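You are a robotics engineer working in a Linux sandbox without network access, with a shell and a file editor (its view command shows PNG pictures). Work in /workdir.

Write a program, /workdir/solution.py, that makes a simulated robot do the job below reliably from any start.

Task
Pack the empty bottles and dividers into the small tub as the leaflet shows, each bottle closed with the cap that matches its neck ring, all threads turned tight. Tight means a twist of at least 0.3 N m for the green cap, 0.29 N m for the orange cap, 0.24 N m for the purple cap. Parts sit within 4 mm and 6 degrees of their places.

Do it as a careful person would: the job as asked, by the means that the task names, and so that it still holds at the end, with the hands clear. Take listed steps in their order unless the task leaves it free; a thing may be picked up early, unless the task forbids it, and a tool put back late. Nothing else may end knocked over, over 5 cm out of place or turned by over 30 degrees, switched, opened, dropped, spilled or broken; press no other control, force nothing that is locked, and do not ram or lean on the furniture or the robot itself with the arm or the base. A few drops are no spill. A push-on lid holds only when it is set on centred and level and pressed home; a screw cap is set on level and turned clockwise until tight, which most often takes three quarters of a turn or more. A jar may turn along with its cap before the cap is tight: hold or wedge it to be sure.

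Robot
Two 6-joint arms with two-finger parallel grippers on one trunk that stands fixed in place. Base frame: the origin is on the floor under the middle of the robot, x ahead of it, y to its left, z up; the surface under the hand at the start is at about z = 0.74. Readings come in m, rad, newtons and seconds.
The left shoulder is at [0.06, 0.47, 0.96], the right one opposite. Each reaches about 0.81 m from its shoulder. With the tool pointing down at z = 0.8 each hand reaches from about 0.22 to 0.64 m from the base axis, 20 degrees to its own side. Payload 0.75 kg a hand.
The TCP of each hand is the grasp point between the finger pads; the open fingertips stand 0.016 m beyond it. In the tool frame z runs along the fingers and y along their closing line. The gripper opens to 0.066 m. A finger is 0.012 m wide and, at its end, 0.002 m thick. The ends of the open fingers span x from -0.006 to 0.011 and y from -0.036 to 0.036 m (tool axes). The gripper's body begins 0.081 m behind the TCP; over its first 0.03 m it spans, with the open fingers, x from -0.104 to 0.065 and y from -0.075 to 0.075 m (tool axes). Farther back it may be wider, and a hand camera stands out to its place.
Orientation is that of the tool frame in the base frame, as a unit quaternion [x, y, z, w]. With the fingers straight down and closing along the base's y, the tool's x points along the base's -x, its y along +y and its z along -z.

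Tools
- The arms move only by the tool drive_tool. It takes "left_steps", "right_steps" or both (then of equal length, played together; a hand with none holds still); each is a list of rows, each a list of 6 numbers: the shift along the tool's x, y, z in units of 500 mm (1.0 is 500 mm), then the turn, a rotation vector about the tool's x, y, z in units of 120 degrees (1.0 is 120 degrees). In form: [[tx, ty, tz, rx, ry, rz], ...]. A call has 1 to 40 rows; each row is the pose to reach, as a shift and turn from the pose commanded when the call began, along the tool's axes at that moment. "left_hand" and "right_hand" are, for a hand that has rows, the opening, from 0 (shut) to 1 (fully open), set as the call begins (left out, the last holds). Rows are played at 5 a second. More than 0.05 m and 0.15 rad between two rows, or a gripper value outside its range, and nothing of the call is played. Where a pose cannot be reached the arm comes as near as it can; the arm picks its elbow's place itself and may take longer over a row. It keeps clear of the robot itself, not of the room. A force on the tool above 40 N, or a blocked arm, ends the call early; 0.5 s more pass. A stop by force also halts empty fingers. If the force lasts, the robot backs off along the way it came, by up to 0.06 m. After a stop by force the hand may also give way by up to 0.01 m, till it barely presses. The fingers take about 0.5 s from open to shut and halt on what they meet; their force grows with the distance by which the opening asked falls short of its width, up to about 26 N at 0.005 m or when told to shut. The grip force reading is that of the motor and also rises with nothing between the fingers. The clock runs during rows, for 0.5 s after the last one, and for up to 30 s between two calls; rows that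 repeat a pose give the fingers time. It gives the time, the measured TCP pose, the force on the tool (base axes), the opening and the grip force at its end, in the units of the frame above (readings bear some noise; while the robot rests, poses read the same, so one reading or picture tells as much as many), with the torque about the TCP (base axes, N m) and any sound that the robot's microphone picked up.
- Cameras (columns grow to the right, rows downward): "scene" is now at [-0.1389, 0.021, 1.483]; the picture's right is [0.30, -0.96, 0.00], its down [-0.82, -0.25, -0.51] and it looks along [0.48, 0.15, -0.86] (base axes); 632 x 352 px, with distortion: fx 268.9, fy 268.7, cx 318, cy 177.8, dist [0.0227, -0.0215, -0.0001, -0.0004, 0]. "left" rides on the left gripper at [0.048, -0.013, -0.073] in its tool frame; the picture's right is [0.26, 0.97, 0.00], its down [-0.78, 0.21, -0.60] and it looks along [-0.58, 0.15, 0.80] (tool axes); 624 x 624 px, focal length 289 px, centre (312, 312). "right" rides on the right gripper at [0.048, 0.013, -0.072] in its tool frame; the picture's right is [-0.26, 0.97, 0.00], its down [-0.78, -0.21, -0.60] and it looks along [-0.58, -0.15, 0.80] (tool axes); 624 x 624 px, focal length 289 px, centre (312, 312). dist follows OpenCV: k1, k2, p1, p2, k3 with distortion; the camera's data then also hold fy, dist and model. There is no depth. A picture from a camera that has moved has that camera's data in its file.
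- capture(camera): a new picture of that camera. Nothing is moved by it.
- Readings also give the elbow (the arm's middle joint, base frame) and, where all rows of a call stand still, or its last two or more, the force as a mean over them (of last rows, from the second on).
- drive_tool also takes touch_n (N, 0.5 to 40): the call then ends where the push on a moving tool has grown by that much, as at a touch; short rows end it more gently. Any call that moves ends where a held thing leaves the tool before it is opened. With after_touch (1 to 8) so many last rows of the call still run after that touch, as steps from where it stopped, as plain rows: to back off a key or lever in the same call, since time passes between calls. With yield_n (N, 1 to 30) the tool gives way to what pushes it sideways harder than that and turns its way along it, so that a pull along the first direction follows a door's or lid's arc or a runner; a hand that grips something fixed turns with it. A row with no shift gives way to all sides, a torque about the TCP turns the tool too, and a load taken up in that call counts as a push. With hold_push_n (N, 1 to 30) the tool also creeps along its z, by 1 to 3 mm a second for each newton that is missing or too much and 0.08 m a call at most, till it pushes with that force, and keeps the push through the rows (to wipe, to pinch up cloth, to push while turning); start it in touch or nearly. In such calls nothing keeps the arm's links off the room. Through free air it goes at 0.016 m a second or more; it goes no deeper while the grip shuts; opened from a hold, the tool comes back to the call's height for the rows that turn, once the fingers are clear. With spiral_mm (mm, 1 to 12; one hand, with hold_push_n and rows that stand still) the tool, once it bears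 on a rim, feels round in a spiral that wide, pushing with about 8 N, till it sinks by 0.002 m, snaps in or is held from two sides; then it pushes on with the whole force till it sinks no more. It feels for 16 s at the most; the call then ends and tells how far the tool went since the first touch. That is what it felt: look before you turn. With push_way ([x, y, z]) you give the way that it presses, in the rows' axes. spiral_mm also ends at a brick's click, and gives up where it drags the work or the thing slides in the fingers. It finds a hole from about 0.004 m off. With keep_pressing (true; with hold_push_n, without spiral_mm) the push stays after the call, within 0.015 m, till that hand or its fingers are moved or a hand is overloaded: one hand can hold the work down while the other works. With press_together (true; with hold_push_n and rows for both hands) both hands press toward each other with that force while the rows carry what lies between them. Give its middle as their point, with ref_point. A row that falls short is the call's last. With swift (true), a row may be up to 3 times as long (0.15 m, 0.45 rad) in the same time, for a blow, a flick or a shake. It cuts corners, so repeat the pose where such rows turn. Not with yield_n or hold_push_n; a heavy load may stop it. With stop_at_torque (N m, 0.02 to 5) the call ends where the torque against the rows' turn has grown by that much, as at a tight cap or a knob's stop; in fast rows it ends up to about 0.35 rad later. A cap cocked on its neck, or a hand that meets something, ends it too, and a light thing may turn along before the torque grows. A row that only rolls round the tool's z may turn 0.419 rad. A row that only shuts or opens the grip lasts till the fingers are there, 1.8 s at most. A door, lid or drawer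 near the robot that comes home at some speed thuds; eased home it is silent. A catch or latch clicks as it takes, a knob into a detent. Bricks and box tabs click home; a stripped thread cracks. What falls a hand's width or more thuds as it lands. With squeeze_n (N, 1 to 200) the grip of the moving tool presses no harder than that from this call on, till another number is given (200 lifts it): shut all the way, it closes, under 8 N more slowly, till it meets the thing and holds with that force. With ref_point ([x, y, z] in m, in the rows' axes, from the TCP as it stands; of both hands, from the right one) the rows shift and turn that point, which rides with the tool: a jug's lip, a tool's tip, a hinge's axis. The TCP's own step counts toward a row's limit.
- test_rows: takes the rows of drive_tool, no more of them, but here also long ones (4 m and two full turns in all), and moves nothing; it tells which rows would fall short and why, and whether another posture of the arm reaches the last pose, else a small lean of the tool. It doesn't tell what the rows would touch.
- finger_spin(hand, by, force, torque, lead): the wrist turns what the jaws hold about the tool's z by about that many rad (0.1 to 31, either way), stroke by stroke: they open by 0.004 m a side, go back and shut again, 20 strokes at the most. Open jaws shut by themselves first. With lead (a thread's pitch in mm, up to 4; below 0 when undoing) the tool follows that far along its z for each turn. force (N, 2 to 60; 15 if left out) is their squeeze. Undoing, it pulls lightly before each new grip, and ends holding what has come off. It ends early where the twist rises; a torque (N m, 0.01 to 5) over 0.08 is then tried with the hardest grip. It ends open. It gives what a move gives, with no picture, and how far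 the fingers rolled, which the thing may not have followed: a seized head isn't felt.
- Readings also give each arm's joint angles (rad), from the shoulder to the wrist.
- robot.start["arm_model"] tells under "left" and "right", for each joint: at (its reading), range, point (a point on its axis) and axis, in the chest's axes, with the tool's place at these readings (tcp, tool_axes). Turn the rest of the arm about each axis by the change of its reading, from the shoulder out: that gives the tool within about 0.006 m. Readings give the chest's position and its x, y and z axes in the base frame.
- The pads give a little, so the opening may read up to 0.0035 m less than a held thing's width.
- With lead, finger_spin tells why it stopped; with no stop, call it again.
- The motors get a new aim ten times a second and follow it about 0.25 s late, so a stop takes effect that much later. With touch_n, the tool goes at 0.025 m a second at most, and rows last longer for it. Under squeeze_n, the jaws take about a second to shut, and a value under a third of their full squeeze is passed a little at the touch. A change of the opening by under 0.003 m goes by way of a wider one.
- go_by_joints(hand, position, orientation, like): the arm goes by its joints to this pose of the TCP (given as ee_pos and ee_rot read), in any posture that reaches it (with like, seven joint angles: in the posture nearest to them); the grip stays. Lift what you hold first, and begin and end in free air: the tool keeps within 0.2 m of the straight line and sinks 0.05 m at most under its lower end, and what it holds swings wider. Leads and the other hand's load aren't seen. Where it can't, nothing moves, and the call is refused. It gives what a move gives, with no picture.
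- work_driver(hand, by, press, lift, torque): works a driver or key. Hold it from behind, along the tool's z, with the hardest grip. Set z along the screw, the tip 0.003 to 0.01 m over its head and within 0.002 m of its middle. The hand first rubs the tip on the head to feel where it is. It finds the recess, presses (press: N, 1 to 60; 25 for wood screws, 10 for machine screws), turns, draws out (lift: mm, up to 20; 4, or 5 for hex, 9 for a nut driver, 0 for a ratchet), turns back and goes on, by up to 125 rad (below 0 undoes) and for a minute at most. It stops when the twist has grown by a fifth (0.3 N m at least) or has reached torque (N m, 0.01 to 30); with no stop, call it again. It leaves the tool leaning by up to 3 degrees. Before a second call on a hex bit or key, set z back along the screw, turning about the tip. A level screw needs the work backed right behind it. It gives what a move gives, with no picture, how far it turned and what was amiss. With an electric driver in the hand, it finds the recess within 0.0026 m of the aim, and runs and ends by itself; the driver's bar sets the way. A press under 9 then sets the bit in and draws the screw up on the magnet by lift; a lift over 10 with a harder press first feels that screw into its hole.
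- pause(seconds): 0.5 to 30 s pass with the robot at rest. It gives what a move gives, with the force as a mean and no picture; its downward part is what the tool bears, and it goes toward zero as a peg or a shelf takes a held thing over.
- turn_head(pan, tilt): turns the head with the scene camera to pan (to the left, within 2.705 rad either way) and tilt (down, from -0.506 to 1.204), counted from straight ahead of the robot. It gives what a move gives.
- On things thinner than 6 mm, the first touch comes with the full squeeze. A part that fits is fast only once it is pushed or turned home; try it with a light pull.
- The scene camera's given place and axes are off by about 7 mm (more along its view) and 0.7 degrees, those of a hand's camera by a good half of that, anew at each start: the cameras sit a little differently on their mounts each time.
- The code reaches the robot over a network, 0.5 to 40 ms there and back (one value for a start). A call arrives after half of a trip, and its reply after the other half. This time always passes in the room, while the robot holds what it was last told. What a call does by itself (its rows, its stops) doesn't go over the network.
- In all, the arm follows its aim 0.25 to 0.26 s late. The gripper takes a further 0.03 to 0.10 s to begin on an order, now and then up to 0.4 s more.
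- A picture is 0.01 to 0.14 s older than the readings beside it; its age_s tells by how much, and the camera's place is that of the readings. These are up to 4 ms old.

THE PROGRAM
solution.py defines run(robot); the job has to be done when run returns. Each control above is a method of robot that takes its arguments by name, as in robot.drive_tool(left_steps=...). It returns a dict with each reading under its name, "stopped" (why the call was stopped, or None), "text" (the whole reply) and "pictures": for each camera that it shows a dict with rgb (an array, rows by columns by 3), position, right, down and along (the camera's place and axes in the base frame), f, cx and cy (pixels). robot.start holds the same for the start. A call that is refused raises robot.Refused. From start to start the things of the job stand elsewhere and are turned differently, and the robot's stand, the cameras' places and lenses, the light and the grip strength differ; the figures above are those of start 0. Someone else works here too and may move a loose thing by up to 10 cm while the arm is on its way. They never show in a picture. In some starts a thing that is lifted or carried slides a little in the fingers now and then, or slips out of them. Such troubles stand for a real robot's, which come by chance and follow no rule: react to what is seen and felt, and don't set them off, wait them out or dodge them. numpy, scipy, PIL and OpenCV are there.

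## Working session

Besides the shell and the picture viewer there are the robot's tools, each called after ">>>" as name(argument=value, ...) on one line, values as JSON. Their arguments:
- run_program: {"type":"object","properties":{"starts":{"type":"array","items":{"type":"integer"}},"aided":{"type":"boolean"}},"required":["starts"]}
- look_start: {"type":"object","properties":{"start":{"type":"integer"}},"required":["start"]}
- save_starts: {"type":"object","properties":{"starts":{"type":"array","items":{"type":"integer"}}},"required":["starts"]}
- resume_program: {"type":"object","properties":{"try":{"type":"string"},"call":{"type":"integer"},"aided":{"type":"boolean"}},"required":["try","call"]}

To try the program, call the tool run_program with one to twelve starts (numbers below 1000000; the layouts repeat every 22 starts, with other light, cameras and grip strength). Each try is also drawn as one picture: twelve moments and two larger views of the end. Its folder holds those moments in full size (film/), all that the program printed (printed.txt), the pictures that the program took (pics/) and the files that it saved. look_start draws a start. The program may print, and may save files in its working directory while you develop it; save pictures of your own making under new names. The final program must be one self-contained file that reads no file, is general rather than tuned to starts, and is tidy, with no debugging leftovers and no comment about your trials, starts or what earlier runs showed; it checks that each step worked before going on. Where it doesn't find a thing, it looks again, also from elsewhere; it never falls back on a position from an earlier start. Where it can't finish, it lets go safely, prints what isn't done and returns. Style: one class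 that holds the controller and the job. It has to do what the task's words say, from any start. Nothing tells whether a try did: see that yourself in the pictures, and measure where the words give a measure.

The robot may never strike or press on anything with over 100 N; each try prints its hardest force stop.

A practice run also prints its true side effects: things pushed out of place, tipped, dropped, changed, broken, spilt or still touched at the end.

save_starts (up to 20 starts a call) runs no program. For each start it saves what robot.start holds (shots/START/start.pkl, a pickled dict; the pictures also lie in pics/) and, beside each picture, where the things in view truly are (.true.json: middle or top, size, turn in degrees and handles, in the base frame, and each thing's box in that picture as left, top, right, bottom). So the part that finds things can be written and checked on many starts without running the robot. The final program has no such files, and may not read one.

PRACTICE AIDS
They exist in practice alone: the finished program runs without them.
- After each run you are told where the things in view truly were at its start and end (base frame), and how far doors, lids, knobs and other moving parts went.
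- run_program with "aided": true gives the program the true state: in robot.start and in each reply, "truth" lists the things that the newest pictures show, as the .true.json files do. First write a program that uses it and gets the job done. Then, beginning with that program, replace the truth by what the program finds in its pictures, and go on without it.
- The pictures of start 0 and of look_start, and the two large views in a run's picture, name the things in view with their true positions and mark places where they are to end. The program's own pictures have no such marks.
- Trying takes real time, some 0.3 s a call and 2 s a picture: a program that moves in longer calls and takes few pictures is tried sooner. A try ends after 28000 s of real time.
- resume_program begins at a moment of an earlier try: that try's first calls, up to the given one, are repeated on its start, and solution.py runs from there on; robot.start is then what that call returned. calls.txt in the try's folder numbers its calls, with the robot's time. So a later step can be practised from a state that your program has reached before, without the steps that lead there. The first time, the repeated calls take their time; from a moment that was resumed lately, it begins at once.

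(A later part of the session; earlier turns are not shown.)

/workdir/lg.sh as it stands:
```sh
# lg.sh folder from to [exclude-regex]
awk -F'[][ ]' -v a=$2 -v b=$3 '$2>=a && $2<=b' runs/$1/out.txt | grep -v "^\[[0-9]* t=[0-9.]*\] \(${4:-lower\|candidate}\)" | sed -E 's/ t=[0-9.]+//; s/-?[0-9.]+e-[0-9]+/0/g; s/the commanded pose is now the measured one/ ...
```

```bash
cd /workdir; cat src/r_dividers.py src/s_bottles.py src/t_caps.py src/u_finish.py
```

```text
    # ---- Dividers ----

    def pick_up_divider(self, divider, slot):
        """Slot 0 takes the long divider, -1 and 1 the short ones; their middle is left free, where they cross it."""
        targets = self.tub.pose @ flat(slot * RIB, 0, abs(slot) * np.pi / 2 + np.array([0, np.pi]), FLOOR + DIVIDER_HEIGHT / 2)
        places, landing, plan = [-0.024, 0.024] if slot else [0], [0.13 * Z, 0.06 * Z], None
        if divider.place != 'hand':
            plan = self.plan_carry(SIDE, divider, divider_grasps(places, 0.115), targets, 0, landing)
        if plan is None or divider.place == 'rack' and plan.cost > 8:
            if divider.place != 'hand' and not self.hold_out(divider):
                return None
            plan = self.plan_carry([self.capper], divider, divider_grasps(places, 0.01), targets, 0, landing,
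                                   self.arm_solids(self.holder))
        if plan is None:
            raise RuntimeError('the %s divider cannot be handed over' % divider.sort)
        self.note('divider', plan.hand, plan.pick.cost, plan.put.cost, plan.pick.room)  #dev
        return plan if self.take(plan) else None

    def hold_out(self, divider):
        """The holding arm takes a divider that is too far for the other one by its end, and holds it out."""
        side = SIDE[self.holder]
        end = side * np.sign(divider.pose[1, 0])
        targets = flat(np.arange(0.3, 0.42, 0.02), -0.02 * side, end * side * np.pi / 2, TABLE + 0.18)
        grasps = divider_grasps([end * (DIVIDER_LENGTH[divider.sort] / 2 - 0.03)], 0.115)
        grasps.cost = 30 * (grasps.poses[:, 0, 0, 2] + 0.6 * end) ** 2
        plan = self.plan_carry([self.holder], divider, grasps, targets, 0, [0.001 * Z])
        if plan is None:
            raise RuntimeError('the %s divider is out of reach' % divider.sort)
        return self.take(plan) and self.bring_over(plan) and self.check_hold(self.holder, [self.snap(self.holder)])

    def pack_dividers(self):
        for divider, slot in zip(self.all('divider'), (0, 1, -1)):
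            self.pack(divider, lambda: self.pick_up_divider(divider, slot), (0.104, 0.076, 0.055, 0.03, 0.001), 0.0008)
    # ---- Bottles ----

    def row_of(self, hand):
        """The row of cells on the hand's side, as the sign of its y in the tub."""
        toward_holder = (SHOULDER[self.holder] - self.tub.pose[:3, 3]) @ self.tub.pose[:3, 1] > 0
        return 1 if toward_holder == (hand == self.holder) else -1

    def in_cell(self, colour, row):
        """The bottle in this cell, or None."""
        return next((bottle for bottle in self.all('bottle', sort=colour, place='tub') if bottle.seat[1, 3] * row > 0), None)

    def pick_up_bottle(self, bottle):
        """Takes it by the neck, for the nearer free cell of its colour; it may have to be laid round first."""
        for _ in range(2):
            for hand in (self.owner(bottle), OTHER[self.owner(bottle)]):
                row = self.row_of(hand) * (-1 if self.in_cell(bottle.sort, self.row_of(hand)) else 1)
                targets = self.tub.pose @ cell(bottle.sort, row) @ turn(2, rad(np.arange(0, 360, 10))) @ UPRIGHT
                landing = [0.075 * row * self.tub.pose[:3, 1] + 0.125 * Z, 0.11 * Z, 0.05 * Z]
                plan = self.plan_carry([hand], bottle, neck_grasps(), targets, 0, landing)
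                if plan:
                    return plan if self.take(plan) else None
            self.put_aside(bottle, self.station_room())
        return None

    def pack_bottles(self):
        for colour in COLUMNS:
            for bottle in sorted(self.all('bottle', sort=colour), key=lambda bottle: self.owner(bottle) != self.holder):
                self.pack(bottle, lambda: self.pick_up_bottle(bottle), (0.11, 0.08, 0.05, 0.025, 0.001), 0.0015)
    # ---- Caps ----

    def plan_cap(self, cap, bottle):
        """The capping hand comes straight down, its wrist wound back for a long clockwise stroke."""
        hand, grasps = self.capper, cap_grasps([0])
        targets = shift(*mouth(bottle)) @ turn(2, rad(np.arange(0, 360, 15)))
        wound = -SIDE[hand] * inverse(hand, targets @ grasps.poses[0, 0])[0][0, :, 5]
        return self.plan_carry([hand], cap, grasps, targets, 4 * abs(wound + 2.5), [0.035 * Z])

    def pick_up_cap(self, bottle):
        """Takes a cap for the bottle; one that lies out of reach is passed on by way of the table."""
        for cap in self.all('cap', sort=bottle.sort, place='lost'):
            self.find_again(cap)
        cap = min(self.all('cap', sort=bottle.sort, place='table'),
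                  key=lambda cap: norm(cap.pose[:3, 3] - SHOULDER[self.capper]))
        plan = self.plan_cap(cap, bottle)
        if plan is None or plan.pick.cost > 9:
            self.put_aside(cap, self.station_room(), self.capper)
            plan = self.plan_cap(cap, bottle)
        return plan if plan and self.take(plan) and self.bring_over(plan) else None

    def plan_hold(self, bottle):
        """The holding arm comes from its own side, just over the dividers."""
        inward = heading(-self.row_of(self.holder) * self.tub.pose[:3, 1])
        yaw, pitch = grid(rad(np.arange(-12, 13, 3)), rad([70, 74, 78, 82]))
        poses = shift(*mouth(bottle)[:2], TABLE + WAIST) @ tool(inward + yaw, pitch, np.pi) @ shift(z=-0.007)
        paths = shift(z=np.array([0.02, 0, 0])) @ poses[:, None] @ shift(z=np.array([-0.062, -0.04, 0]))
        return self.choose(self.holder, paths, (yaw / 0.07) ** 2 + ((pitch - rad(78)) / 0.1) ** 2, 0.062,
                           self.solids(*self.all('bottle', place='tub')), margin=0.0, comfort=0.01)

    def hold_bottle(self, bottle):
        """The holding arm grips the bottle's body and keeps it down on the tub's floor; tells whether it has it."""
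        hand, before, hold = self.holder, mouth(bottle), self.plan_hold(bottle)
        if hold is None:
            return False
        self.travel(hand, hold.joints[0], 0.062)
        if not self.look_at(bottle, hand):
            return False
        _, near, there = shift(*mouth(bottle) - before) @ hold.path
        self.glide(hand, near)
        if not self.in_place(hand):
            return False
        self.glide(hand, there, step=0.012)
        got = self.grip(hand, 0)
        self.tell(bottle, 'hold', got, self.miss(hand) * 1000, hold.cost, hold.room, self.pose(hand)[2, 3])  #dev
        if not 0.047 < got < 0.059:
            return False
        self.dip(hand, 0.003)
        return True

    def free_bottle(self):
        hand = self.holder
        if hand and abs(self.pose(hand)[2, 3] - TABLE - WAIST) < 0.015 and not self.arm[hand].held:
            self.grip(hand, 0.062)
            self.glide(hand, shift(z=0.01) @ self.pose(hand) @ shift(z=-0.062), step=0.012)

    def aim_cap(self, plan, bottle, aside):
        """Brings the held cap just over the neck; returns the tool's pose for setting it on, None if one of them is gone.

        It steers by the camera of the capping hand alone, which sees both the cap and the neck's ring.
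        """
        hand, arm = self.capper, self.arm[self.capper]
        for attempt in range(5):
            pictures = [self.snap(hand)]
            if not self.spot(bottle, pictures) or not self.check_hold(hand, pictures, bottle):
                return None
            goal = shift(*mouth(bottle) - plan.target[:3, 3]) @ plan.target @ invert(arm.hold) @ shift(*aside)
            miss = self.miss(hand, goal)
            self.tell(arm.held, 'cap hover', miss * 1000, untwist(arm.hold @ plan.grasp)[:3] * 1000)  #dev
            if norm(miss[:2]) < 0.0006 and miss[2] > -0.016:
                break
            self.glide(hand, shift(z=0.012) @ goal)
            self.settle(hand, 0.0005)
        return goal

    def set_cap(self, plan, bottle):
        """Sets the held cap level on the neck; tells whether it has sunk onto the start of the thread."""
        hand, arm = self.capper, self.arm[self.capper]
        if distance(self.pose(hand), plan.put.path[0]) > 0.012:
            self.bring_over(plan)
        for aside in FEEL:
            goal = self.aim_cap(plan, bottle, aside)
            if goal is None:
                break
            self.dip(hand, -self.miss(hand, goal)[2] - 0.002)
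            self.note('lower', 0.002, self.miss(hand, goal) * 1000)  #dev
            if self.miss(hand, goal)[2] > -0.005:
                self.glide(hand, shift(z=-0.003) @ goal, rest=(1,))
            self.tell(arm.held, 'cap down', self.miss(hand, goal) * 1000, self.yaws())  #dev
            if self.miss(hand, goal)[2] > -0.0035:
                return distance(arm.hold, invert(plan.grasp)) < 0.003 or self.regrip(bottle)
            self.glide(hand, shift(z=0.012) @ goal)
        self.glide(hand, shift(z=0.025) @ self.pose(hand))
        return False

    def wrist(self):
        """How far the capping hand is turned clockwise."""
        return -SIDE[self.capper] * self.joints(self.capper)[5]

    def roll(self, angle, sink=0.0, step=0.3, **options):
        """Turns the capping hand about its own axis (clockwise, seen from above) and follows a thread down."""
        hand, count = self.capper, int(abs(angle) / step) + 1
        part = np.arange(1, count + 1) / count
        done = self.play(hand, self.arm[hand].command @ turn(2, angle * part) @ shift(z=sink * part), **options)
        self.arm[hand].aim = self.joints(hand)
        return done

    def regrip(self, bottle, wound=-2.5):
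        """Takes a new, square grip of the cap on the bottle, with the wrist wound like this; tells whether it has it."""
        hand, arm = self.capper, self.arm[self.capper]
        centre = (self.pose(hand) @ arm.hold)[:3, 3]
        self.grip(hand, 0.04)
        self.glide(hand, shift(*centre[:2], mouth(bottle)[2] + 0.009) @ tool(heading(-self.pose(hand)[:3, 0])))
        self.roll(wound - self.wrist(), step=0.4)
        got = self.grip(hand, 0)
        self.note('regrip', got, self.pose(hand)[:3, 3])  #dev
        self.set_held(hand, arm.held, invert(cap_grasps([0]).poses[0, 0]))
        return self.holds(hand) and abs(got - arm.held_width) < 0.002

    def tighten(self, wanted):
        """Turns on in small steps; returns the greatest twist, less the wrist's own friction."""
        hand, most = self.capper, 0.0
        for _ in range(20):
            self.roll(rad(1.5))
            first = self.state[hand + '_ft_torque'][2]
            self.play(hand, [self.arm[hand].command] * 2)
            most = max(most, (first + self.state[hand + '_ft_torque'][2]) / 2 - 0.05)
            self.note('tighten', first, self.state[hand + '_ft_torque'][2], self.state[self.holder + '_ft_torque'][2], self.width(self.holder), self.yaws())  #dev
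            if most > wanted or self.wrist() > 2.9:
                break
        return most

    def screw(self, cap, bottle):
        """Turns the cap stroke by stroke until it is tight; one that jams early or never takes is taken off again."""
        turned = 0.0
        for stroke in range(5):
            if stroke and not self.regrip(bottle):
                break
            start = self.wrist()
            free = self.roll(2.7 - start, 0.002, 0.1 if stroke else 0.25, stop_at_torque=0.14)
            turned += self.wrist() - start
            self.tell(cap, 'stroke', np.degrees(turned), free, self.pose(self.capper)[:3, 3], self.yaws())  #dev
            if turned > rad(850) or not free and turned < rad(200):
                break
            if not free:
                cap.twist = max(cap.twist, self.tighten(TIGHT[cap.sort] + 0.1))
            if cap.twist > TIGHT[cap.sort] + 0.04:
                break
        if cap.twist < TIGHT[cap.sort] / 2:
            self.unscrew(bottle, min(turned, rad(450)))
            return False
        self.let_go(self.capper, 0.042, 'tub')
        cap.seat = shift(*bottle.seat[:3, 3] + (BOTTLE_HALF - 0.004) * Z)
        cap.place, cap.pose = 'tub', self.tub.pose @ cap.seat
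        self.tell(cap, 'closed', cap.twist)  #dev
        return True

    def unscrew(self, bottle, angle):
        """Turns the held cap back by that much and lifts it off."""
        for stroke in range(3):
            if stroke and self.holds(self.capper):
                self.regrip(bottle, 2.5)
            part = min(angle + 0.2, self.wrist() + 2.7)
            self.roll(-part, -0.0004 * part, 0.2)
            angle -= part
            if angle < 0:
                break
        self.glide(self.capper, shift(z=0.04) @ self.pose(self.capper), step=0.008)

    def close_bottle(self, colour):
        """Screws a cap onto the bottle in the holding arm's row, while that arm keeps the bottle from turning."""
        for attempt in range(6):
            self.bring_tub(slack=6 - 2 * attempt)
            bottle = self.in_cell(colour, self.row_of(self.holder))
            plan = self.plan_hold(bottle) and self.pick_up_cap(bottle)
            if plan is None:
                continue
            closed = self.hold_bottle(bottle) and self.set_cap(plan, bottle) and self.screw(plan.thing, bottle)
            self.free_bottle()
            if closed:
                return
            self.lay_back(plan)
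        raise RuntimeError('a bottle could not be closed with its %s cap' % colour)

    def close_bottles(self):
        """The holding arm reaches only the nearer row, so the tub is turned round for the other one."""
        for turns in (0, 1):
            self.bring_tub(turns)
            for colour in COLUMNS:
                self.close_bottle(colour)
                self.checkpoint('cap%d%s' % (turns, colour))  #dev
    # ---- The last check ----

    def inspect(self):
        """Looks at the packed tub from several sides; returns each cap with the way from it to the middle of its cell."""
        point, pictures, caps = self.tub.pose[:3, 3] + 0.11 * Z, [], self.all('cap', place='tub')
        for hand, turns in ((self.holder, [0]), (self.capper, [-1.3, 0, 1.3])):
            self.park(OTHER[hand])
            for toward in heading(point - SHOULDER[hand]) + np.array(turns):
                view = self.choose_view(hand, point, 0.25, rad(35), toward)
                if view is not None:
                    self.travel(hand, view, FULL_OPENING)
                    pictures.append(self.snap(hand))
        if not self.spot(self.tub, pictures):
            self.find_again(self.tub)
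        shown = self.fit([self.tub] + caps, pictures, lambda thing: SETTLED if thing is self.tub else [0.003, 0.003, 0.001, 0, 0, 0])
        ways = []
        for cap, share in zip(caps, shown[1:]):
            ways.append((cap, (self.tub.pose @ cap.seat - cap.pose)[:3, 3] * [1, 1, 0]))
            self.tell(cap, 'inspect', share, self.tub.pose[:3, :3].T @ ways[-1][1] * -1000)  #dev
        return ways

    def shift_bottle(self, cap, way):
        """Lifts a bottle a little by its cap and sets it down this much farther."""
        hand, grasps = self.capper, cap_grasps([0])
        solids = [solid for other in self.all('cap', place='tub') if other is not cap for solid in solids_of(other)]
        grasp = self.choose(hand, above(cap.pose @ grasps.poses[0], 0.05, 0), 0, 0.042, solids)
        if grasp is None:
            return
        self.travel(hand, grasp.joints[0], 0.042)
        if not self.look_at(cap, hand):
            return
        goal = cap.pose @ grasps.poses[0, grasp.index]
        self.glide(hand, goal, step=0.012)
        self.settle(hand, 0.0008)
        if grasps.width[0] < self.grip(hand, 0) < grasps.width[1]:
            end = shift(*way) @ self.pose(hand)
            self.glide(hand, shift(z=0.004) @ end, step=0.003)
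            self.settle(hand, 0.0006, (0, 0, 0.15))
            self.glide(hand, end, step=0.003)
            self.tell(cap, 'shifted', self.miss(hand) * 1000)  #dev
            cap.pose = shift(*way) @ cap.pose
        self.grip(hand, 0.042)
        self.glide(hand, shift(z=0.05) @ self.pose(hand))

    def centre_bottles(self):
        """The bottles have play in their cells: those that stand off the middle are set right. Returns the worst offset."""
        for attempt in range(4):
            ways = self.inspect()
            astray = [(cap, way) for cap, way in ways if norm(way) > (0.0028 if attempt else 0.0022)]
            if not astray or attempt == 3:
                return max(norm(way) for _, way in ways)
            for cap, way in astray:
                self.shift_bottle(cap, way)

    # ---- The job ----

    def do_job(self):
        self.survey(self.survey_pictures())
        for thing in self.things:
            if thing.place == 'lost':
                self.find_again(thing)
        self.choose_sides()
        self.checkpoint('survey')  #dev
        self.pack_dividers()
        self.checkpoint('dividers')  #dev
        self.pack_bottles()
        self.checkpoint('bottles')  #dev
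        self.close_bottles()
        if self.centre_bottles() > 0.004:
            print('Not done: a bottle stands more than 4 mm off the middle of its cell.')

    def give_up(self):
        """Lays down what the hands hold."""
        for hand, arm in self.arm.items():
            if self.holds(hand):
                thing = arm.held
                x, y = grid(np.arange(self.edge + 0.1, self.back - 0.1, 0.02), SIDE[hand] * np.arange(0.1, 0.5, 0.02))
                spot = np.c_[x, y, 0 * x + TABLE + 0.02][gap(np.c_[x, y, 0 * x + TABLE + 0.02], self.solids()[1:]).argmax()]
                pose = shift(*spot) @ tool(0)
                balls = carry(pose, arm.load[:, :3])[:, 2] - arm.load[:, 3]
                pose = shift(z=TABLE - min(balls.min(), spot[2] - 0.016)) @ pose
                self.travel(hand, inverse(hand, shift(z=0.12) @ pose)[0][0])
                self.glide(hand, pose, step=0.012)
                self.let_go(hand, FULL_OPENING)

    def report(self):
        """Prints what isn't done."""
        for thing in self.things:
            if thing.kind in ('divider', 'bottle', 'cap') and thing.place != 'tub':
                print('Not done: a %s %s is not in its place.' % (thing.sort, thing.kind))
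            elif thing.kind == 'cap' and thing.twist < TIGHT[thing.sort]:
                print('Not done: a %s cap is not tight.' % thing.sort)

    def run(self):
        try:
            self.do_job()
        except (RuntimeError, self.robot.Refused) as trouble:
            print('Stopped early: %s.' % trouble)
            self.note(traceback.format_exc())  #dev
            for step in (self.free_bottle, self.give_up):
                with contextlib.suppress(RuntimeError, self.robot.Refused):
                    step()
        for hand in SIDE:
            with contextlib.suppress(RuntimeError, self.robot.Refused):
                self.park(hand)
        self.report()
```

```bash
cd /workdir; cat src/n_seeing.py src/b_things.py
```

```text
    # ---- Looking ----

    def snap(self, hand):
        """A picture from the hand's camera, with what stands in its way."""
        shot, arm = self.robot.capture(camera=hand)['pictures'][hand], self.arm[hand]
        picture = SimpleNamespace(
            hand=hand, rgb=shot['rgb'], focal=shot['f'], centre=np.array([shot['cx'], shot['cy']]) - 0.5, gain=arm.gain,
            given=camera_pose(shot), joints=self.read_joints(hand), other_arm=self.arm_solids(OTHER[hand]))
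        picture.pose = self.camera(picture)
        picture.free = free_of_fingers(picture, arm.lens @ arm.seat, self.width(hand))
        self.keep(picture)  #dev
        return picture

    def camera(self, picture):
        arm = self.arm[picture.hand]
        return self.correction(picture.hand, picture.joints) @ picture.given @ arm.seat @ arm.mount

    def adjust(self, sights, spreads, calibrate=False, rounds=(3, 2, 1, 1)):
        """Moves things and cameras till the sights fit; spreads lists how far each thing (and in which way) may be off.

        A sight tells, for points of a thing, the planes through the camera in which they were seen.
        """
        things, pictures = ([*{id(item): item for item in (getattr(sight, key) for sight in sights)}.values()]
                            for key in ('thing', 'picture'))
        row = {id(item): 6 * k for k, item in enumerate(things + pictures)}
        arms = {hand: 6 * len(row) + 12 * k for k, hand in enumerate(SIDE)}
        scale = np.concatenate([spreads(thing) for thing in things] + [CAMERA_SPREAD] * len(pictures)
                               + [ARM_SPREAD * calibrate] * 2)
        values, starts = np.zeros(len(scale)), [thing.pose for thing in things]
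        for hand, k in arms.items():
            values[k:k + 12] = np.r_[self.arm[hand].offset, untwist(self.arm[hand].mount)]
        for picture in pictures:
            picture.pose = self.camera(picture)
        for slack in rounds:
            matrix, pull = np.zeros((len(scale),) * 2), np.zeros(len(scale))
            effects = {id(picture): calibrate and self.arm_effect(picture) for picture in pictures}
            for sight in sights:
                to_camera = invert(sight.picture.pose) @ sight.thing.pose
                points, normals = carry(to_camera, sight.points), sight.planes @ to_camera[:3, :3]
                error = (points * sight.planes).sum(1)
                camera = -np.c_[sight.planes, np.cross(points, sight.planes)]
                slopes = np.c_[normals, np.cross(sight.points, normals), camera,
                               camera @ effects[id(sight.picture)] if calibrate else np.zeros((len(error), 12))]
                blur = 0.0004 + 0.002 * norm(points, axis=1)
                weights = sight.weights / (blur ** 2 + (error / slack) ** 2)
                index = np.r_[row[id(sight.thing)] + np.arange(6), row[id(sight.picture)] + np.arange(6),
                              arms[sight.picture.hand] + np.arange(12)]
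                matrix[np.ix_(index, index)] += slopes.T @ (weights[:, None] * slopes)
                pull[index] -= slopes.T @ (weights * error)
            values += scale * np.linalg.solve(scale[:, None] * matrix * scale + np.eye(len(scale)),
                                              scale * pull - values / np.where(scale > 0, scale, 1))
            for hand, k in arms.items():
                self.arm[hand].offset, self.arm[hand].mount = values[k:k + 6].copy(), twist(values[k + 6:k + 12])
            for thing, start in sorted(zip(things, starts), key=lambda pair: pair[0] is not self.tub):
                self.move(thing, start @ twist(values[row[id(thing)]:][:6]))
            for picture in pictures:
                picture.pose = self.camera(picture) @ twist(values[row[id(picture)]:][:6])

    def arm_effect(self, picture):
        """How the camera moves, in its own frame, with the arm's joint offsets and with its mount."""
        joints = picture.joints + self.arm[picture.hand].offset
        moves = forward(picture.hand, joints + 1e-5 * np.eye(6)) @ invert(forward(picture.hand, joints))
        return np.c_[untwist(invert(picture.pose) @ moves @ picture.pose).T / 1e-5, np.eye(6)]

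    def seat_camera(self, hand, pictures):
        """Finds how the camera sits on the hand from the open fingers, the one thing that all its pictures share."""
        arm, pictures = self.arm[hand], [picture for picture in pictures if picture.hand == hand]
        blend = SimpleNamespace(**vars(pictures[0]))
        blend.rgb = np.median([picture.rgb for picture in pictures], 0).astype(np.uint8)
        blend.free, blend.other_arm = np.ones_like(blend.free), []
        fingers = make('fingers', hand, 'hand', blend.pose @ invert(arm.lens))
        self.fit([fingers], [blend], lambda _: np.repeat([0.004, 0], 3))
        arm.seat = invert(fingers.pose @ arm.lens) @ blend.pose
        for picture in pictures:
            picture.pose = self.camera(picture)
            picture.free = free_of_fingers(picture, arm.lens @ arm.seat, FULL_OPENING)

    def calibrate(self, pictures):
        """Finds the joints' offsets and the cameras' mounts from the caps, which most pictures show."""
        found = [(picture, *blob) for picture in pictures for blob in cap_blobs(picture)]
        for radius in (0.07, 0.025):
            blobs, sights = [(picture, colour, ray, cap_place(picture, ray)) for picture, colour, ray in found], []
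            for colour in COLUMNS * 2:
                places = np.array([blob[3] for blob in blobs if blob[1] == colour]).reshape(-1, 3)
                if len(places) < 3:
                    continue
                near = places[(norm(places[:, None] - places, axis=-1) < radius).sum(1).argmax()]
                cap = make('cap', colour, 'table', shift(*near))
                seen = [blob[1] == colour and norm(blob[3] - near) < radius for blob in blobs]
                sights += [SimpleNamespace(picture=picture, thing=cap, points=np.zeros((2, 3)), weights=np.ones(2),
                                           planes=unit(np.cross(ray, [X, Y])))
                           for picture, _, ray, _ in itertools.compress(blobs, seen)]
                blobs = [blob for blob, used in zip(blobs, seen) if not used]
            self.adjust(sights, lambda cap: [0.05, 0.05, 0, 0, 0, 0], True, (30, 20, 10, 5, 3, 3))
            for picture in pictures:
                picture.pose = self.camera(picture)

    def balance(self, pictures):
        """Sets each camera's colour gains so that the table is grey."""
        points = np.stack(np.meshgrid(np.arange(0.32, 0.66, 0.01), np.arange(-0.5, 0.5, 0.01), TABLE), -1)[:, :, 0]
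        for hand in SIDE:
            colours = np.vstack([colours_at(picture, points)[sample(picture.free, project(picture, points)) > 0]
                                 for picture in pictures if picture.hand == hand]) + 1
            self.arm[hand].gain /= np.median(colours / colours.mean(1, keepdims=True), 0)

    def blockers(self, thing):
        """What hides the thing; of a bottle, only its body does."""
        others = [other for other in self.things if other is not thing and other.place != 'lost']
        return [solid for other in others for solid in solids_of(other)[:1 if other.kind == 'bottle' else None]]

    def sights(self, things, pictures, reach):
        """What the pictures show of the things; what sits in one of them counts as a part of it."""
        traces = []
        for thing in things:
            for part in [thing] + [part for part in self.cargo(thing) if id(part) not in map(id, things)]:
                solids = self.blockers(part)
                traces += [trace_edges(part, thing, picture, solids) for picture in pictures
                           if norm(part.pose[:3, 3] - picture.pose[:3, 3]) < 0.55]
        return [sight_of(trace, reach) for trace in traces if trace]

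    def fit(self, things, pictures, spreads):
        """Lays the things' outlines on the pictures; returns for each how well they show it, from 0 to 1."""
        for picture in pictures:
            picture.pose = self.camera(picture)
        for thing in things:
            traces = self.sights([thing], pictures, 0.002)
            if traces:
                self.move(thing, thing.pose @ best_shift(traces, spreads(thing), self.random))
        for reach in (0.002, 0.0012):
            sights = self.sights(things, pictures, reach)
            self.adjust(sights, spreads)
        self.last_sights = sights  #dev
        return [quality([sight for sight in sights if sight.thing is thing]) for thing in things]

    def locate(self, thing, view, pictures):
        """Finds a thing that lies somewhere in the view from above; tells whether it did."""
        yaws = {'cap': [0], 'tub': np.arange(0, 180, 3), 'bottle': np.arange(0, 360, 6)}[thing.kind]
        free = gap(view.points * [1, 1, 0] + (TABLE + 0.008) * Z, self.solids(thing, *self.cargo(thing))[2:]) > 0.006
        before, best, starts = thing.pose, (0.8 * SURE[thing.kind], thing.pose), []
        for place, _ in search(thing.kind, thing.sort, view, rad(yaws), free):
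            pose = resting(thing.kind, place)
            if thing.kind == 'bottle':
                starts += [pose, pose @ flat(sum(LABELS[thing.sort][1:]), 0, np.pi)]
            else:
                starts.append(pose @ turn(2, np.pi * (before is not None and pose[:3, 0] @ before[:3, 0] < 0)))
        for pose in starts:
            self.move(thing, pose)
            near = sorted(pictures, key=lambda picture: norm(picture.pose[:2, 3] - pose[:2, 3]))[:8]
            shown, = self.fit([thing], near, lambda thing: freedom(thing, 0.007, 0.06))
            self.note('candidate', thing.kind, thing.sort, place_of(pose), 0.0, shown)  #dev
            if shown > best[0]:
                best = shown, thing.pose
            if shown > SURE[thing.kind]:
                break
        self.move(thing, best[1])
        return thing.pose is not before

    def spot(self, thing, pictures):
        """Finds a thing about where it was; tells whether it did."""
        before = thing.pose
        for angle in (0, 0.2, -0.2, 0.4, -0.4) if self.cargo(thing) else (0,):
            self.move(thing, before @ turn(2, angle))
            shown, = self.fit([thing], pictures, lambda thing: freedom(thing, 0.004, 0.04))
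            self.tell(thing, 'spot', shown, untwist(invert(before) @ thing.pose) * 1000)  #dev
            if shown > SURE[thing.kind]:
                return True
        self.move(thing, before)
        return False

    def look_around(self, point):
        """Pictures of a point from several sides, by the nearer free hand."""
        hand, pictures = min(self.free_hands(), key=lambda hand: norm(point - SHOULDER[hand])), []
        self.park(OTHER[hand])
        for toward in heading(point - SHOULDER[hand]) + np.array([-1.2, 0, 1.2]):
            view = self.choose_view(hand, point, 0.3, rad(30), toward)
            if view is not None:
                self.travel(hand, view, FULL_OPENING)
                pictures.append(self.snap(hand))
        return pictures

    def find_again(self, thing):
        """Looks for a thing from other places: round where it last was, then over the whole table."""
        self.note('find again', thing.kind, thing.sort, thing.place)  #dev
        loose, pictures = self.tub if thing.place == 'tub' else thing, []
        if thing.pose is not None:
            if thing.place == 'lost':
                thing.pose = resting(thing.kind, place_of(thing.pose))
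            pictures = self.look_around(thing.pose[:3, 3])
        found = bool(pictures) and self.spot(loose, pictures)
        if not found and loose.kind != 'divider':
            height = TABLE + VIEW_HEIGHT[loose.kind]
            found = bool(pictures) and self.locate(loose, top_view(pictures, height, loose.pose[:2, 3], (0.24, 0.24)), pictures)
            if not found:
                pictures = self.survey_pictures()
                found = self.locate(loose, top_view(pictures, height), pictures)
        if not found or loose is not thing and not self.spot(thing, pictures):
            raise RuntimeError('the %s %s is nowhere to be seen' % (thing.sort, thing.kind))
        if thing.place == 'lost':
            thing.place = 'table'

    def look_at(self, thing, hand):
        """Checks where a thing is, which someone may have moved; tells whether it is still about where it was."""
        before, joints, opening = thing.pose, self.arm[hand].aim, self.width(hand)
        seen = self.spot(thing, [self.snap(hand)]) or thing.place == 'hand'
        if not seen:
            self.find_again(thing)
        stayed = distance(before, thing.pose) < 0.015
        if stayed and not seen:
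            self.park(OTHER[hand])
            self.travel(hand, joints, opening)
        return stayed

    def check_hold(self, hand, pictures, *bases):
        """Measures how the thing sits in the fingers, and where the base is that it goes on; False if it is gone."""
        arm = self.arm[hand]
        if not self.holds(hand):
            return False
        thing = arm.held
        best = 0.8 * SURE[thing.kind], thing.pose
        for pivot, slide in SLIPS[:1 if thing.kind == 'cap' else None]:
            thing.pose = self.pose(hand) @ shift(z=slide) @ turn(1, pivot) @ arm.hold
            shown = self.fit([thing, *bases], pictures, lambda other: HELD[thing.kind] if other is thing else freedom(other, 0.002, 0.01))
            self.tell(thing, 'held', pivot, slide, shown, untwist(invert(self.pose(hand)) @ thing.pose @ invert(arm.hold)) * 1000)  #dev
            if shown[0] > best[0]:
                best = shown[0], thing.pose
            if shown[0] > SURE[thing.kind] + 0.1:
                break
        self.set_held(hand, thing, invert(self.pose(hand)) @ best[1])
        return self.holds(hand)

    def survey_pictures(self):
        pictures = []
        for hand in sorted(SIDE, key=lambda hand: -abs(self.pose(hand)[1, 3])):
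            self.park(hand)
        for hand in self.free_hands():
            for view in SURVEY * [1, SIDE[hand], 1, SIDE[hand], 1, SIDE[hand]]:
                self.travel(hand, inverse(hand, shift(*view[:3]) @ tool(*rad(view[3:])))[0][0], FULL_OPENING)
                pictures.append(self.snap(hand))
            self.park(hand)
        return pictures

    def survey(self, pictures):
        """Finds everything on the table, and calibrates the arms on it."""
        for hand in SIDE:
            self.seat_camera(hand, pictures)
        self.balance(pictures)
        self.calibrate(pictures)
        low, middle, high = (top_view(pictures, TABLE + height) for height in VIEW_HEIGHT.values())
        x, y = low.points[..., 0], low.points[..., 1]
        steps = np.median(abs(np.diff(low.light, axis=0))[:, abs(y[0]) < 0.4], 1)
        self.edge = x[np.argmax(steps * (abs(x[1:, 0] - 0.27) < 0.075)), 0]
        foot = search('leaflet', '', low, rad(np.arange(-20, 21, 2)), (abs(x - self.edge - 0.48) < 0.1) & (abs(y) < 0.25))
        racks = search('rack', '', high, rad(np.arange(0, 360, 4)), x < self.edge + 0.4)
        if not foot or not racks:
            raise RuntimeError('the leaflet or the rack is not to be seen')
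        self.leaflet, self.back = make('leaflet', '', 'table', resting('leaflet', foot[0][0])), foot[0][0][0]
        self.rack = make('rack', '', 'table', resting('rack', racks[0][0]))
        dividers = [make('divider', sort, 'rack', self.rack.pose @ shift(0, k * RACK_PITCH, RACK_FLOOR + DIVIDER_HEIGHT / 2))
                    for k, sort in ((1, 'long'), (0, 'short'), (-1, 'short'))]
        self.tub = make('tub', 'small', 'lost')
        self.things = [self.leaflet, self.rack, self.tub] + dividers + [
            make(kind, colour, 'lost') for kind in ('bottle', 'cap') for colour in COLUMNS * 2]
        self.fit(dividers, pictures, lambda divider: np.array([0.006, 0.004, 0, 0, 0, 0.03]))
        for thing in self.things:
            if thing.place == 'lost' and self.locate(thing, {'cap': low, 'bottle': middle, 'tub': high}[thing.kind], pictures):
                thing.place = 'table'
        found = [thing for thing in self.things[2:] if thing.place != 'lost']
        for reach in (0.004, 0.002, 0.0012):
            sights = self.sights(found, pictures, reach)
            self.adjust(sights, lambda thing: freedom(thing, 0.01, 0.05), calibrate=True)
        self.rack.pose = flat(*np.mean([divider.pose[:2, 3] for divider in dividers], 0), heading(dividers[0].pose[:3, 0]), TABLE)
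        self.last_sights = sights  #dev

    def choose_view(self, hand, point, distance, slant, toward=None, others=None):
        """Joint angles from which the hand's camera sees the point, or None.

        It should look down at this slant from the vertical and, if given, toward this heading.
        """
        lens = self.arm[hand].lens
        yaw, pitch, roll, far = grid(rad(np.arange(0, 360, 15)), rad(np.arange(0, 101, 10)), [0, np.pi], [1, 1.2, 1.45])
        poses = tool(yaw, pitch, roll)
        ray = poses[:, :3, :3] @ lens[:3, :3] @ [0, -0.25, 0.968]
        poses[:, :3, 3] = point - distance * far[:, None] * ray - poses[:, :3, :3] @ lens[:3, 3]
        cost = ((np.arccos(-ray[:, 2]) - slant) / 0.2) ** 2 + 6 * (far - 1)
        if toward is not None:
            cost += (np.sin(slant) * wrap(heading(ray) - toward) / 0.25) ** 2
        others = self.arm_solids(OTHER[hand]) if others is None else others
        sight = point - distance * far[:, None, None] * np.linspace(0.15, 1, 12)[:, None] * ray[:, None]
        cost += (np.maximum(0.04 - gap(sight, others).min(1), 0) / 0.015) ** 2
        view = self.choose(hand, poses[:, None], cost, FULL_OPENING, self.solids() + others, margin=0.025, comfort=0.05)
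        return view and view.joints[0]
# ---- The things ----
TABLE = 0.74
RIM, FLOOR = 0.09, 0.004  # heights on the tub
TUB_HALF = np.array([0.103, 0.0705])
WALL = np.array([0.0975, 0.065])  # middle of the tub's walls
CELL = np.array([0.0652, 0.0326])
RIB = 0.0326
DIVIDER_LENGTH, DIVIDER_HEIGHT = {'long': 0.189, 'short': 0.124}, 0.096
RACK_PITCH, RACK_FLOOR = 0.0355, 0.008
BOTTLE_HALF, BOTTLE_RADIUS = 0.094, 0.027  # a bottle's x runs from its middle to its neck
CAP_RADIUS, CAP_HEIGHT = 0.0155, 0.015
LEAFLET_HALF = 0.21
COLUMNS = ('green', 'orange', 'purple')  # the leaflet's order, from one end of the tub to the other
TIGHT = {'green': 0.30, 'orange': 0.29, 'purple': 0.24}
HELD = {  # how far a thing may be off in the fingers, along and about its own axes
    'divider': np.array([0.003, 0.001, 0.003, 0.008, 0.035, 0.008]), 'bottle': np.array([0.003, 0.0015, 0.005, 0, 0.05, 0.015]),
    'cap': np.array([0.003, 0.001, 0.0012, 0, 0, 0])}
SLIPS = [(0, 0), (0, 0.006), (0.1, 0), (-0.1, 0), (0.22, 0), (-0.22, 0)]  # how it may have pivoted and slid there
SETTLED = np.array([0.003, 0.003, 0, 0, 0, 0.02])  # and the tub, since it was last seen
PLAY = {'divider': 0.0005, 'bottle': 0.0035, 'cap': 0.0035}  # of what sits in the tub
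PADDLE_HEIGHT, PADDLE_WIDTH, PADDLE_PLAY = 0.155, 0.034, 0.92  # of the fingers among the necks
FEEL = 0.001 * np.array([  # where, round the place that is seen, a cap feels for the neck
    [0, 0], [0.9, 0], [-0.5, 0.8], [-0.5, -0.8], [0.9, 1.4], [0.9, -1.4], [-1.6, 0], [2, 0]])
WAIST = 0.117  # the height at which a bottle in the tub can be gripped from the side
UPRIGHT = turn(1, -np.pi / 2)


def make(kind, sort, place, pose=None):
    """A thing; place is a word for where it is, seat the pose in the tub's frame where it belongs."""
    return SimpleNamespace(kind=kind, sort=sort, place=place, pose=pose, seat=None, twist=0.0)


def resting(kind, place):
    """The pose of a thing that lies at this place (x, y, yaw) on the table."""
    return flat(*place, TABLE + {'bottle': BOTTLE_RADIUS, 'cap': CAP_HEIGHT / 2}.get(kind, 0))


def cell(colour, row):
    """Where the middle of a bottle belongs, in the tub's frame."""
    return shift((COLUMNS.index(colour) - 1) * CELL[0], row * CELL[1], FLOOR + BOTTLE_HALF)


def mouth(bottle):
    return (bottle.pose @ [BOTTLE_HALF, 0, 0, 1])[:3]


def freedom(thing, slide, spin):
    """How far, along and about its own axes, a thing that rests on something may be off."""
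    if thing.kind == 'bottle' and thing.pose[2, 0] > 0.7:
        return np.array([0, slide, slide, 0, 0, 0])
    return np.array([slide, slide, 0, 0, 0, spin * (thing.kind != 'cap')])


def solids_of(thing):
    pose = thing.pose
    if thing.kind == 'leaflet':
        return [block(pose @ turn(1, 0.2) @ shift(0.1, 0, 0.18), [0.1, LEAFLET_HALF, 0.2])]
    if thing.kind == 'tub':
        return [block(pose @ shift(*(side * (WALL + 0.002) * axis), RIM / 2), [*np.where(axis, 0.004, TUB_HALF), RIM / 2])
                for side in (1, -1) for axis in np.eye(2)]
    if thing.kind == 'divider':
        return [block(pose, [DIVIDER_LENGTH[thing.sort] / 2, 0.003, DIVIDER_HEIGHT / 2])]
    if thing.kind == 'rack':
        return [block(pose @ shift(z=0.012), [0.036, 0.052, 0.012])]
    if thing.kind == 'cap':
        return [block(pose, [0, 0, CAP_HEIGHT / 2], CAP_RADIUS)]
    return [rod(*carry(pose, np.outer(ends, X)), radius)
            for ends, radius in (((-0.094, 0.045), 0.028), ((0.045, 0.06), 0.023), ((0.06, 0.094), 0.015))]


def balls_of(thing):
    """Balls (x, y, z, radius, in its own frame) that outline a thing."""
    if thing.kind == 'divider':
        half = DIVIDER_LENGTH[thing.sort] / 2
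        return np.array([[x, 0, z, 0.003] for x in np.linspace(-half, half, 11) for z in (-0.045, 0, 0.045)])
    if thing.kind == 'rack':
        return np.array([[x, y, 0.012, 0.012] for x in np.linspace(-0.026, 0.026, 4) for y in np.linspace(-0.042, 0.042, 5)])
    if thing.kind == 'cap':
        return np.array([[0.009 * np.cos(a), 0.009 * np.sin(a), 0, 0.007] for a in np.arange(6) * np.pi / 3])
    return np.array([[x, 0, 0, 0.028] for x in np.linspace(-0.068, 0.035, 6)] + [[0.06, 0, 0, 0.018], [0.08, 0, 0, 0.015]])


def placed_balls(thing, pose):
    balls = balls_of(thing)
    return np.c_[carry(pose, balls[:, :3]), balls[:, 3]]


def tub_room(places, balls):
    """For places of the tub (x, y, yaw), the room to the nearest of the balls, seen from above."""
    room, cos, sin = np.full(places.shape[:-1], 1.0), np.cos(places[..., 2]), np.sin(places[..., 2])
    for x, y, _, radius in balls:
        dx, dy = x - places[..., 0], y - places[..., 1]
        a, b = abs(cos * dx + sin * dy) - TUB_HALF[0] - 0.004, abs(cos * dy - sin * dx) - TUB_HALF[1]
        room = np.minimum(room, np.hypot(np.maximum(a, 0), np.maximum(b, 0)) + np.minimum(np.maximum(a, b), 0) - radius)
    return room


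def place_of(pose):
    """x, y and yaw of a level pose."""
    return np.array([pose[0, 3], pose[1, 3], heading(pose[:3, 0])])


def above(poses, *heights):
    """Paths (n x steps) that pass each of the poses at these heights over it."""
    return shift(z=np.array(heights)) @ poses[:, None]


def distance(pose, other):
    """How far two poses are apart; a turn counts by what it does at 0.1 m."""
    return norm(untwist(invert(pose) @ other) * [1, 1, 1, 0.1, 0.1, 0.1])


# ---- Grasps ----
def grasps_of(poses, cost, opening, width, rise):
    """Tool poses in a thing's frame (sorts x variants; the variants of a sort hold it alike) and their cost;
    the opening to come with, the least and most width when it is held, and how far it is lifted."""
    return SimpleNamespace(poses=poses, cost=cost, opening=opening, width=width, rise=rise)


def body_grasps():
    along, pitch, roll = grid([-0.04, -0.005], rad([-45, -30, -15, 0, 15, 30, 45]), [0, np.pi])
    poses, lean = shift(along) @ tool(0, pitch, roll) @ shift(z=-0.003), rad([0, -10, 10, -20, 20])
    cost = ((pitch / 0.5) ** 2 + 15 * abs(along) + 2 * (roll > 0))[:, None] + (lean / 0.2) ** 2
    return grasps_of(turn(0, lean) @ poses[:, None], cost, FULL_OPENING, (0.045, 0.06), 0.09)


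def neck_grasps():
    pitch, lean = rad([[30], [20], [40]]), rad([0, -15, 15, -30, 30])
    cost = 20 * (pitch - rad(30)) ** 2 + (lean / 0.3) ** 2
    return grasps_of(turn(0, lean) @ shift(0.086) @ tool(np.pi, pitch), cost, 0.046, (0.017, 0.027), 0.13)


def cap_grasps(pitches):
    pitch, yaw = np.meshgrid(rad(pitches), rad(np.arange(0, 360, 15)), indexing='ij')
    poses = shift(z=0.004) @ tool(yaw, pitch) @ shift(-0.002 * np.sin(pitch), 0, -0.008)
    return grasps_of(poses, (rad(pitches) / 0.6) ** 2, 0.046, (0.026, 0.034), 0.09)


def divider_grasps(places, rise):
    """Pinches of the top edge at these places along it."""
    along, pitch, roll = grid(places, rad(np.arange(-50, 51, 10)), [0, np.pi])
    poses = shift(along, 0, DIVIDER_HEIGHT / 2 - 0.016) @ tool(0, pitch, roll) @ shift(z=-0.012)
    return grasps_of(poses[:, None], (pitch / 0.6) ** 2, 0.02, (0.001, 0.006), rise)


def wall_grasps():
    """Pinches of the tub's wall at its rim."""
    poses, cost = [], []
    for quarter in range(4):
        depth = WALL[1 - quarter % 2]
        along, pitch, roll = grid([-0.04, 0.04] if quarter % 2 else [-0.066, 0, 0.066],
                                  rad([-50, -35, -20, 0, 20, 35, 50]), [0, np.pi])
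        poses.append(turn(2, quarter * np.pi / 2) @ shift(along, depth, RIM - 0.009) @ tool(0, pitch, roll) @ shift(z=-0.007))
        cost.append((pitch / 0.5) ** 2 + 400 * (along ** 2 + depth ** 2))
    return grasps_of(np.vstack(poses), np.concatenate(cost), 0.024, (0.001, 0.012), 0)
```

```bash
cd /workdir; bash lg.sh 030_start19 230 385 'candidate\|spot\|held' 170 | tail -75
```

```text
[234] station [0.3859 0.1739 -0.4593] [0.385 0.175 2.688] -0.01814 0.005524
[234] divider left 2.779 0.5904 0.005478
[245] take left divider short width 0.0029 miss [-0.8 1.2 -0.1 3.5 1.6 1.0]
[254] hover divider short k66 0.02763 [-0.03343 -0.03855 -0.494 0.2245 1.959 -0.9454] | err [0.7 7.6 -0.5] tilt 0 in tub [32.5 0.0 156.5] true [31.7 -1.2 157.0]
[263] hover divider short k68 0.001181 [0.1796 1.164 0.566 2.917 1.132 1.145] | err [0.7 7.6 0.4] tilt 0 in tub [32.8 -1.0 155.4] true [32.2 -2.1 155.0]
[264] lower 0.076 [-0.3 0.2 -0.3 -0.7 3.3 2.4]
[265] lower 0.055 [-0.4 0.4 -0.3 -0.8 3.3 3.1]
[266] lower 0.03 [-0.4 0.3 0.9 -2.4 2.2 3.7]
[267] lower 0.001 [-0.2339 0.8814 0.08359 -0.1039 -0.4703 1.348]
[271] sits divider short k70 0.5424 [2.717 0.5905 -2.205] | err [4.4 9.3 -2.2] tilt 0 in tub [34.8 1.7 49.8] true [31.8 -0.7 52.0]
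[281] sits divider short k73 0.9062 [-0.6385 0.135 -2.386] | err [1.8 3.7 -2.4] tilt 0 in tub [32.0 -0.2 49.6] true [31.8 -0.7 52.0]
[281] divider left 1.156 0.5842 0.0579
[288] take left divider short width 0.0029 miss [-0.6662 0.645 -0.5588 0.8799 2.141 0.7263]
[296] hover divider short k76 0.02887 [-0.3258 0.1993 0.007069 0.5603 1.608 -0.803] | err [0.0 6.3 1.0] tilt 0 in tub [-32.3 -0.0 156.0] true [-32.6 0.2 155.0]
[300] hover divider short k78 0.0009184 [-0.4 0.1 0.2 -0.4 0.6 3.3] | err [-0.5 6.4 0.8] tilt 1 in tub [-32.2 0.1 155.8] true [-31.8 0.7 155.0]
[301] lower 0.076 [-0.3615 0.822 -0.3336 2.883 -0.04799 2.93]
[305] lower 0.055 [-2.6 4.7 -11.8 10.8 16.6 8.3]
[310] hover divider short k80 0.01433 [-0.4 0.5 -0.2 0.5 -0.5 4.7] | err [-0.9 6.3 1.2] tilt 0 in tub [-32.0 -0.2 156.2] true [-30.9 1.1 155.0]
[317] hover divider short k82 0.0005612 [-0.3 -0.2 -0.1 4.5 -1.3 -2.7] | err [-1.5 6.9 1.1] tilt 1 in tub [-32.5 0.5 156.1] true [-30.9 1.1 155.0]
[318] lower 0.076 [-0.3 0.3 -0.9 3.8 2.8 1.0]
[321] lower 0.055 [-1.7 2.2 -7.4 6.4 13.5 4.3]
[325] hover divider short k84 0.01196 [0.5838 0.4977 0.2504 -0.6646 0.3289 1.842] | err [-2.2 7.2 -1.3] tilt 0 in tub [-32.9 -0.7 155.7] true [-30.4 -0.3 157.0]
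[328] hover divider short k86 0.001658 [-0.3257 -0.09552 0.1375 -0.8769 -0.4555 1.029] | err [-2.3 7.2 0.9] tilt 0 in tub [-32.3 0.2 155.9] true [-30.0 1.0 155.0]
[329] lower 0.076 [-0.8 0.5 -0.9 4.3 2.4 3.2]
[332] lower 0.055 [-1.8 3.7 -7.4 8.4 11.6 4.0]
[338] hover divider short k88 0.01644 [-0.4 0.2 -0.6 0.8 2.8 3.4] | err [-2.0 7.0 0.6] tilt 1 in tub [-32.2 -0.0 156.6] true [-30.0 1.0 156.0]
[341] hover divider short k90 0.0005814 [-0.2252 -0.1365 0.1763 -1.755 -0.005728 -0.5116] | err [-2.4 6.4 -0.2] tilt 1 in tub [-32.4 0.2 155.8] true [-30.5 1.9 156.0]
[342] lower 0.076 [-1.2 1.3 -0.6 3.3 2.5 4.2]
[344] lower 0.055 [-1.4 3.4 -6.8 8.5 10.5 1.8]
[354] hover divider short k92 0.01455 [1.146 -0.8179 -0.3818 -1.142 -2.599 2.185] | err [-2.2 6.9 1.4] tilt 1 in tub [-33.9 0.2 156.4] true [-31.4 0.9 155.0]
[357] hover divider short k94 0.001166 [0.3013 -0.7074 -0.06398 -0.5795 -1.103 -0.9282] | err [-3.2 6.6 0.1] tilt 0 in tub [-33.1 0.5 156.1] true [-31.0 2.3 156.0]
[358] lower 0.076 [-0.08329 -0.4634 0.2871 -1.613 0.395 2.034]
[359] lower 0.055 [-1.0 2.9 -5.7 10.7 12.1 0.1]
[365] hover divider short k96 0.0155 [-0.0388 0.1672 -1.161 1.526 -0.3495 0.08567] | err [-2.7 6.9 0.2] tilt 1 in tub [-32.5 -0.1 157.2] true [-29.2 0.5 157.0]
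[369] hover divider short k98 0.001515 [-0.1284 0.3633 0.1795 1.665 0.2714 0.3385] | err [-1.7 6.2 0.8] tilt 1 in tub [-32.4 -0.2 155.8] true [-30.5 0.9 155.0]
[370] lower 0.076 [-0.2239 -0.4109 -1.285 -0.7533 0.8335 1.421]
[374] lower 0.055 [-1.5 3.5 -6.1 7.1 7.6 -1.8]
[377] Traceback (most recent call last):
[377] route 2 -0.0108 [<lambda> run give_up]
[381] route 2 -0.0108 [<lambda> run park]
[383] cpu 52.01
```

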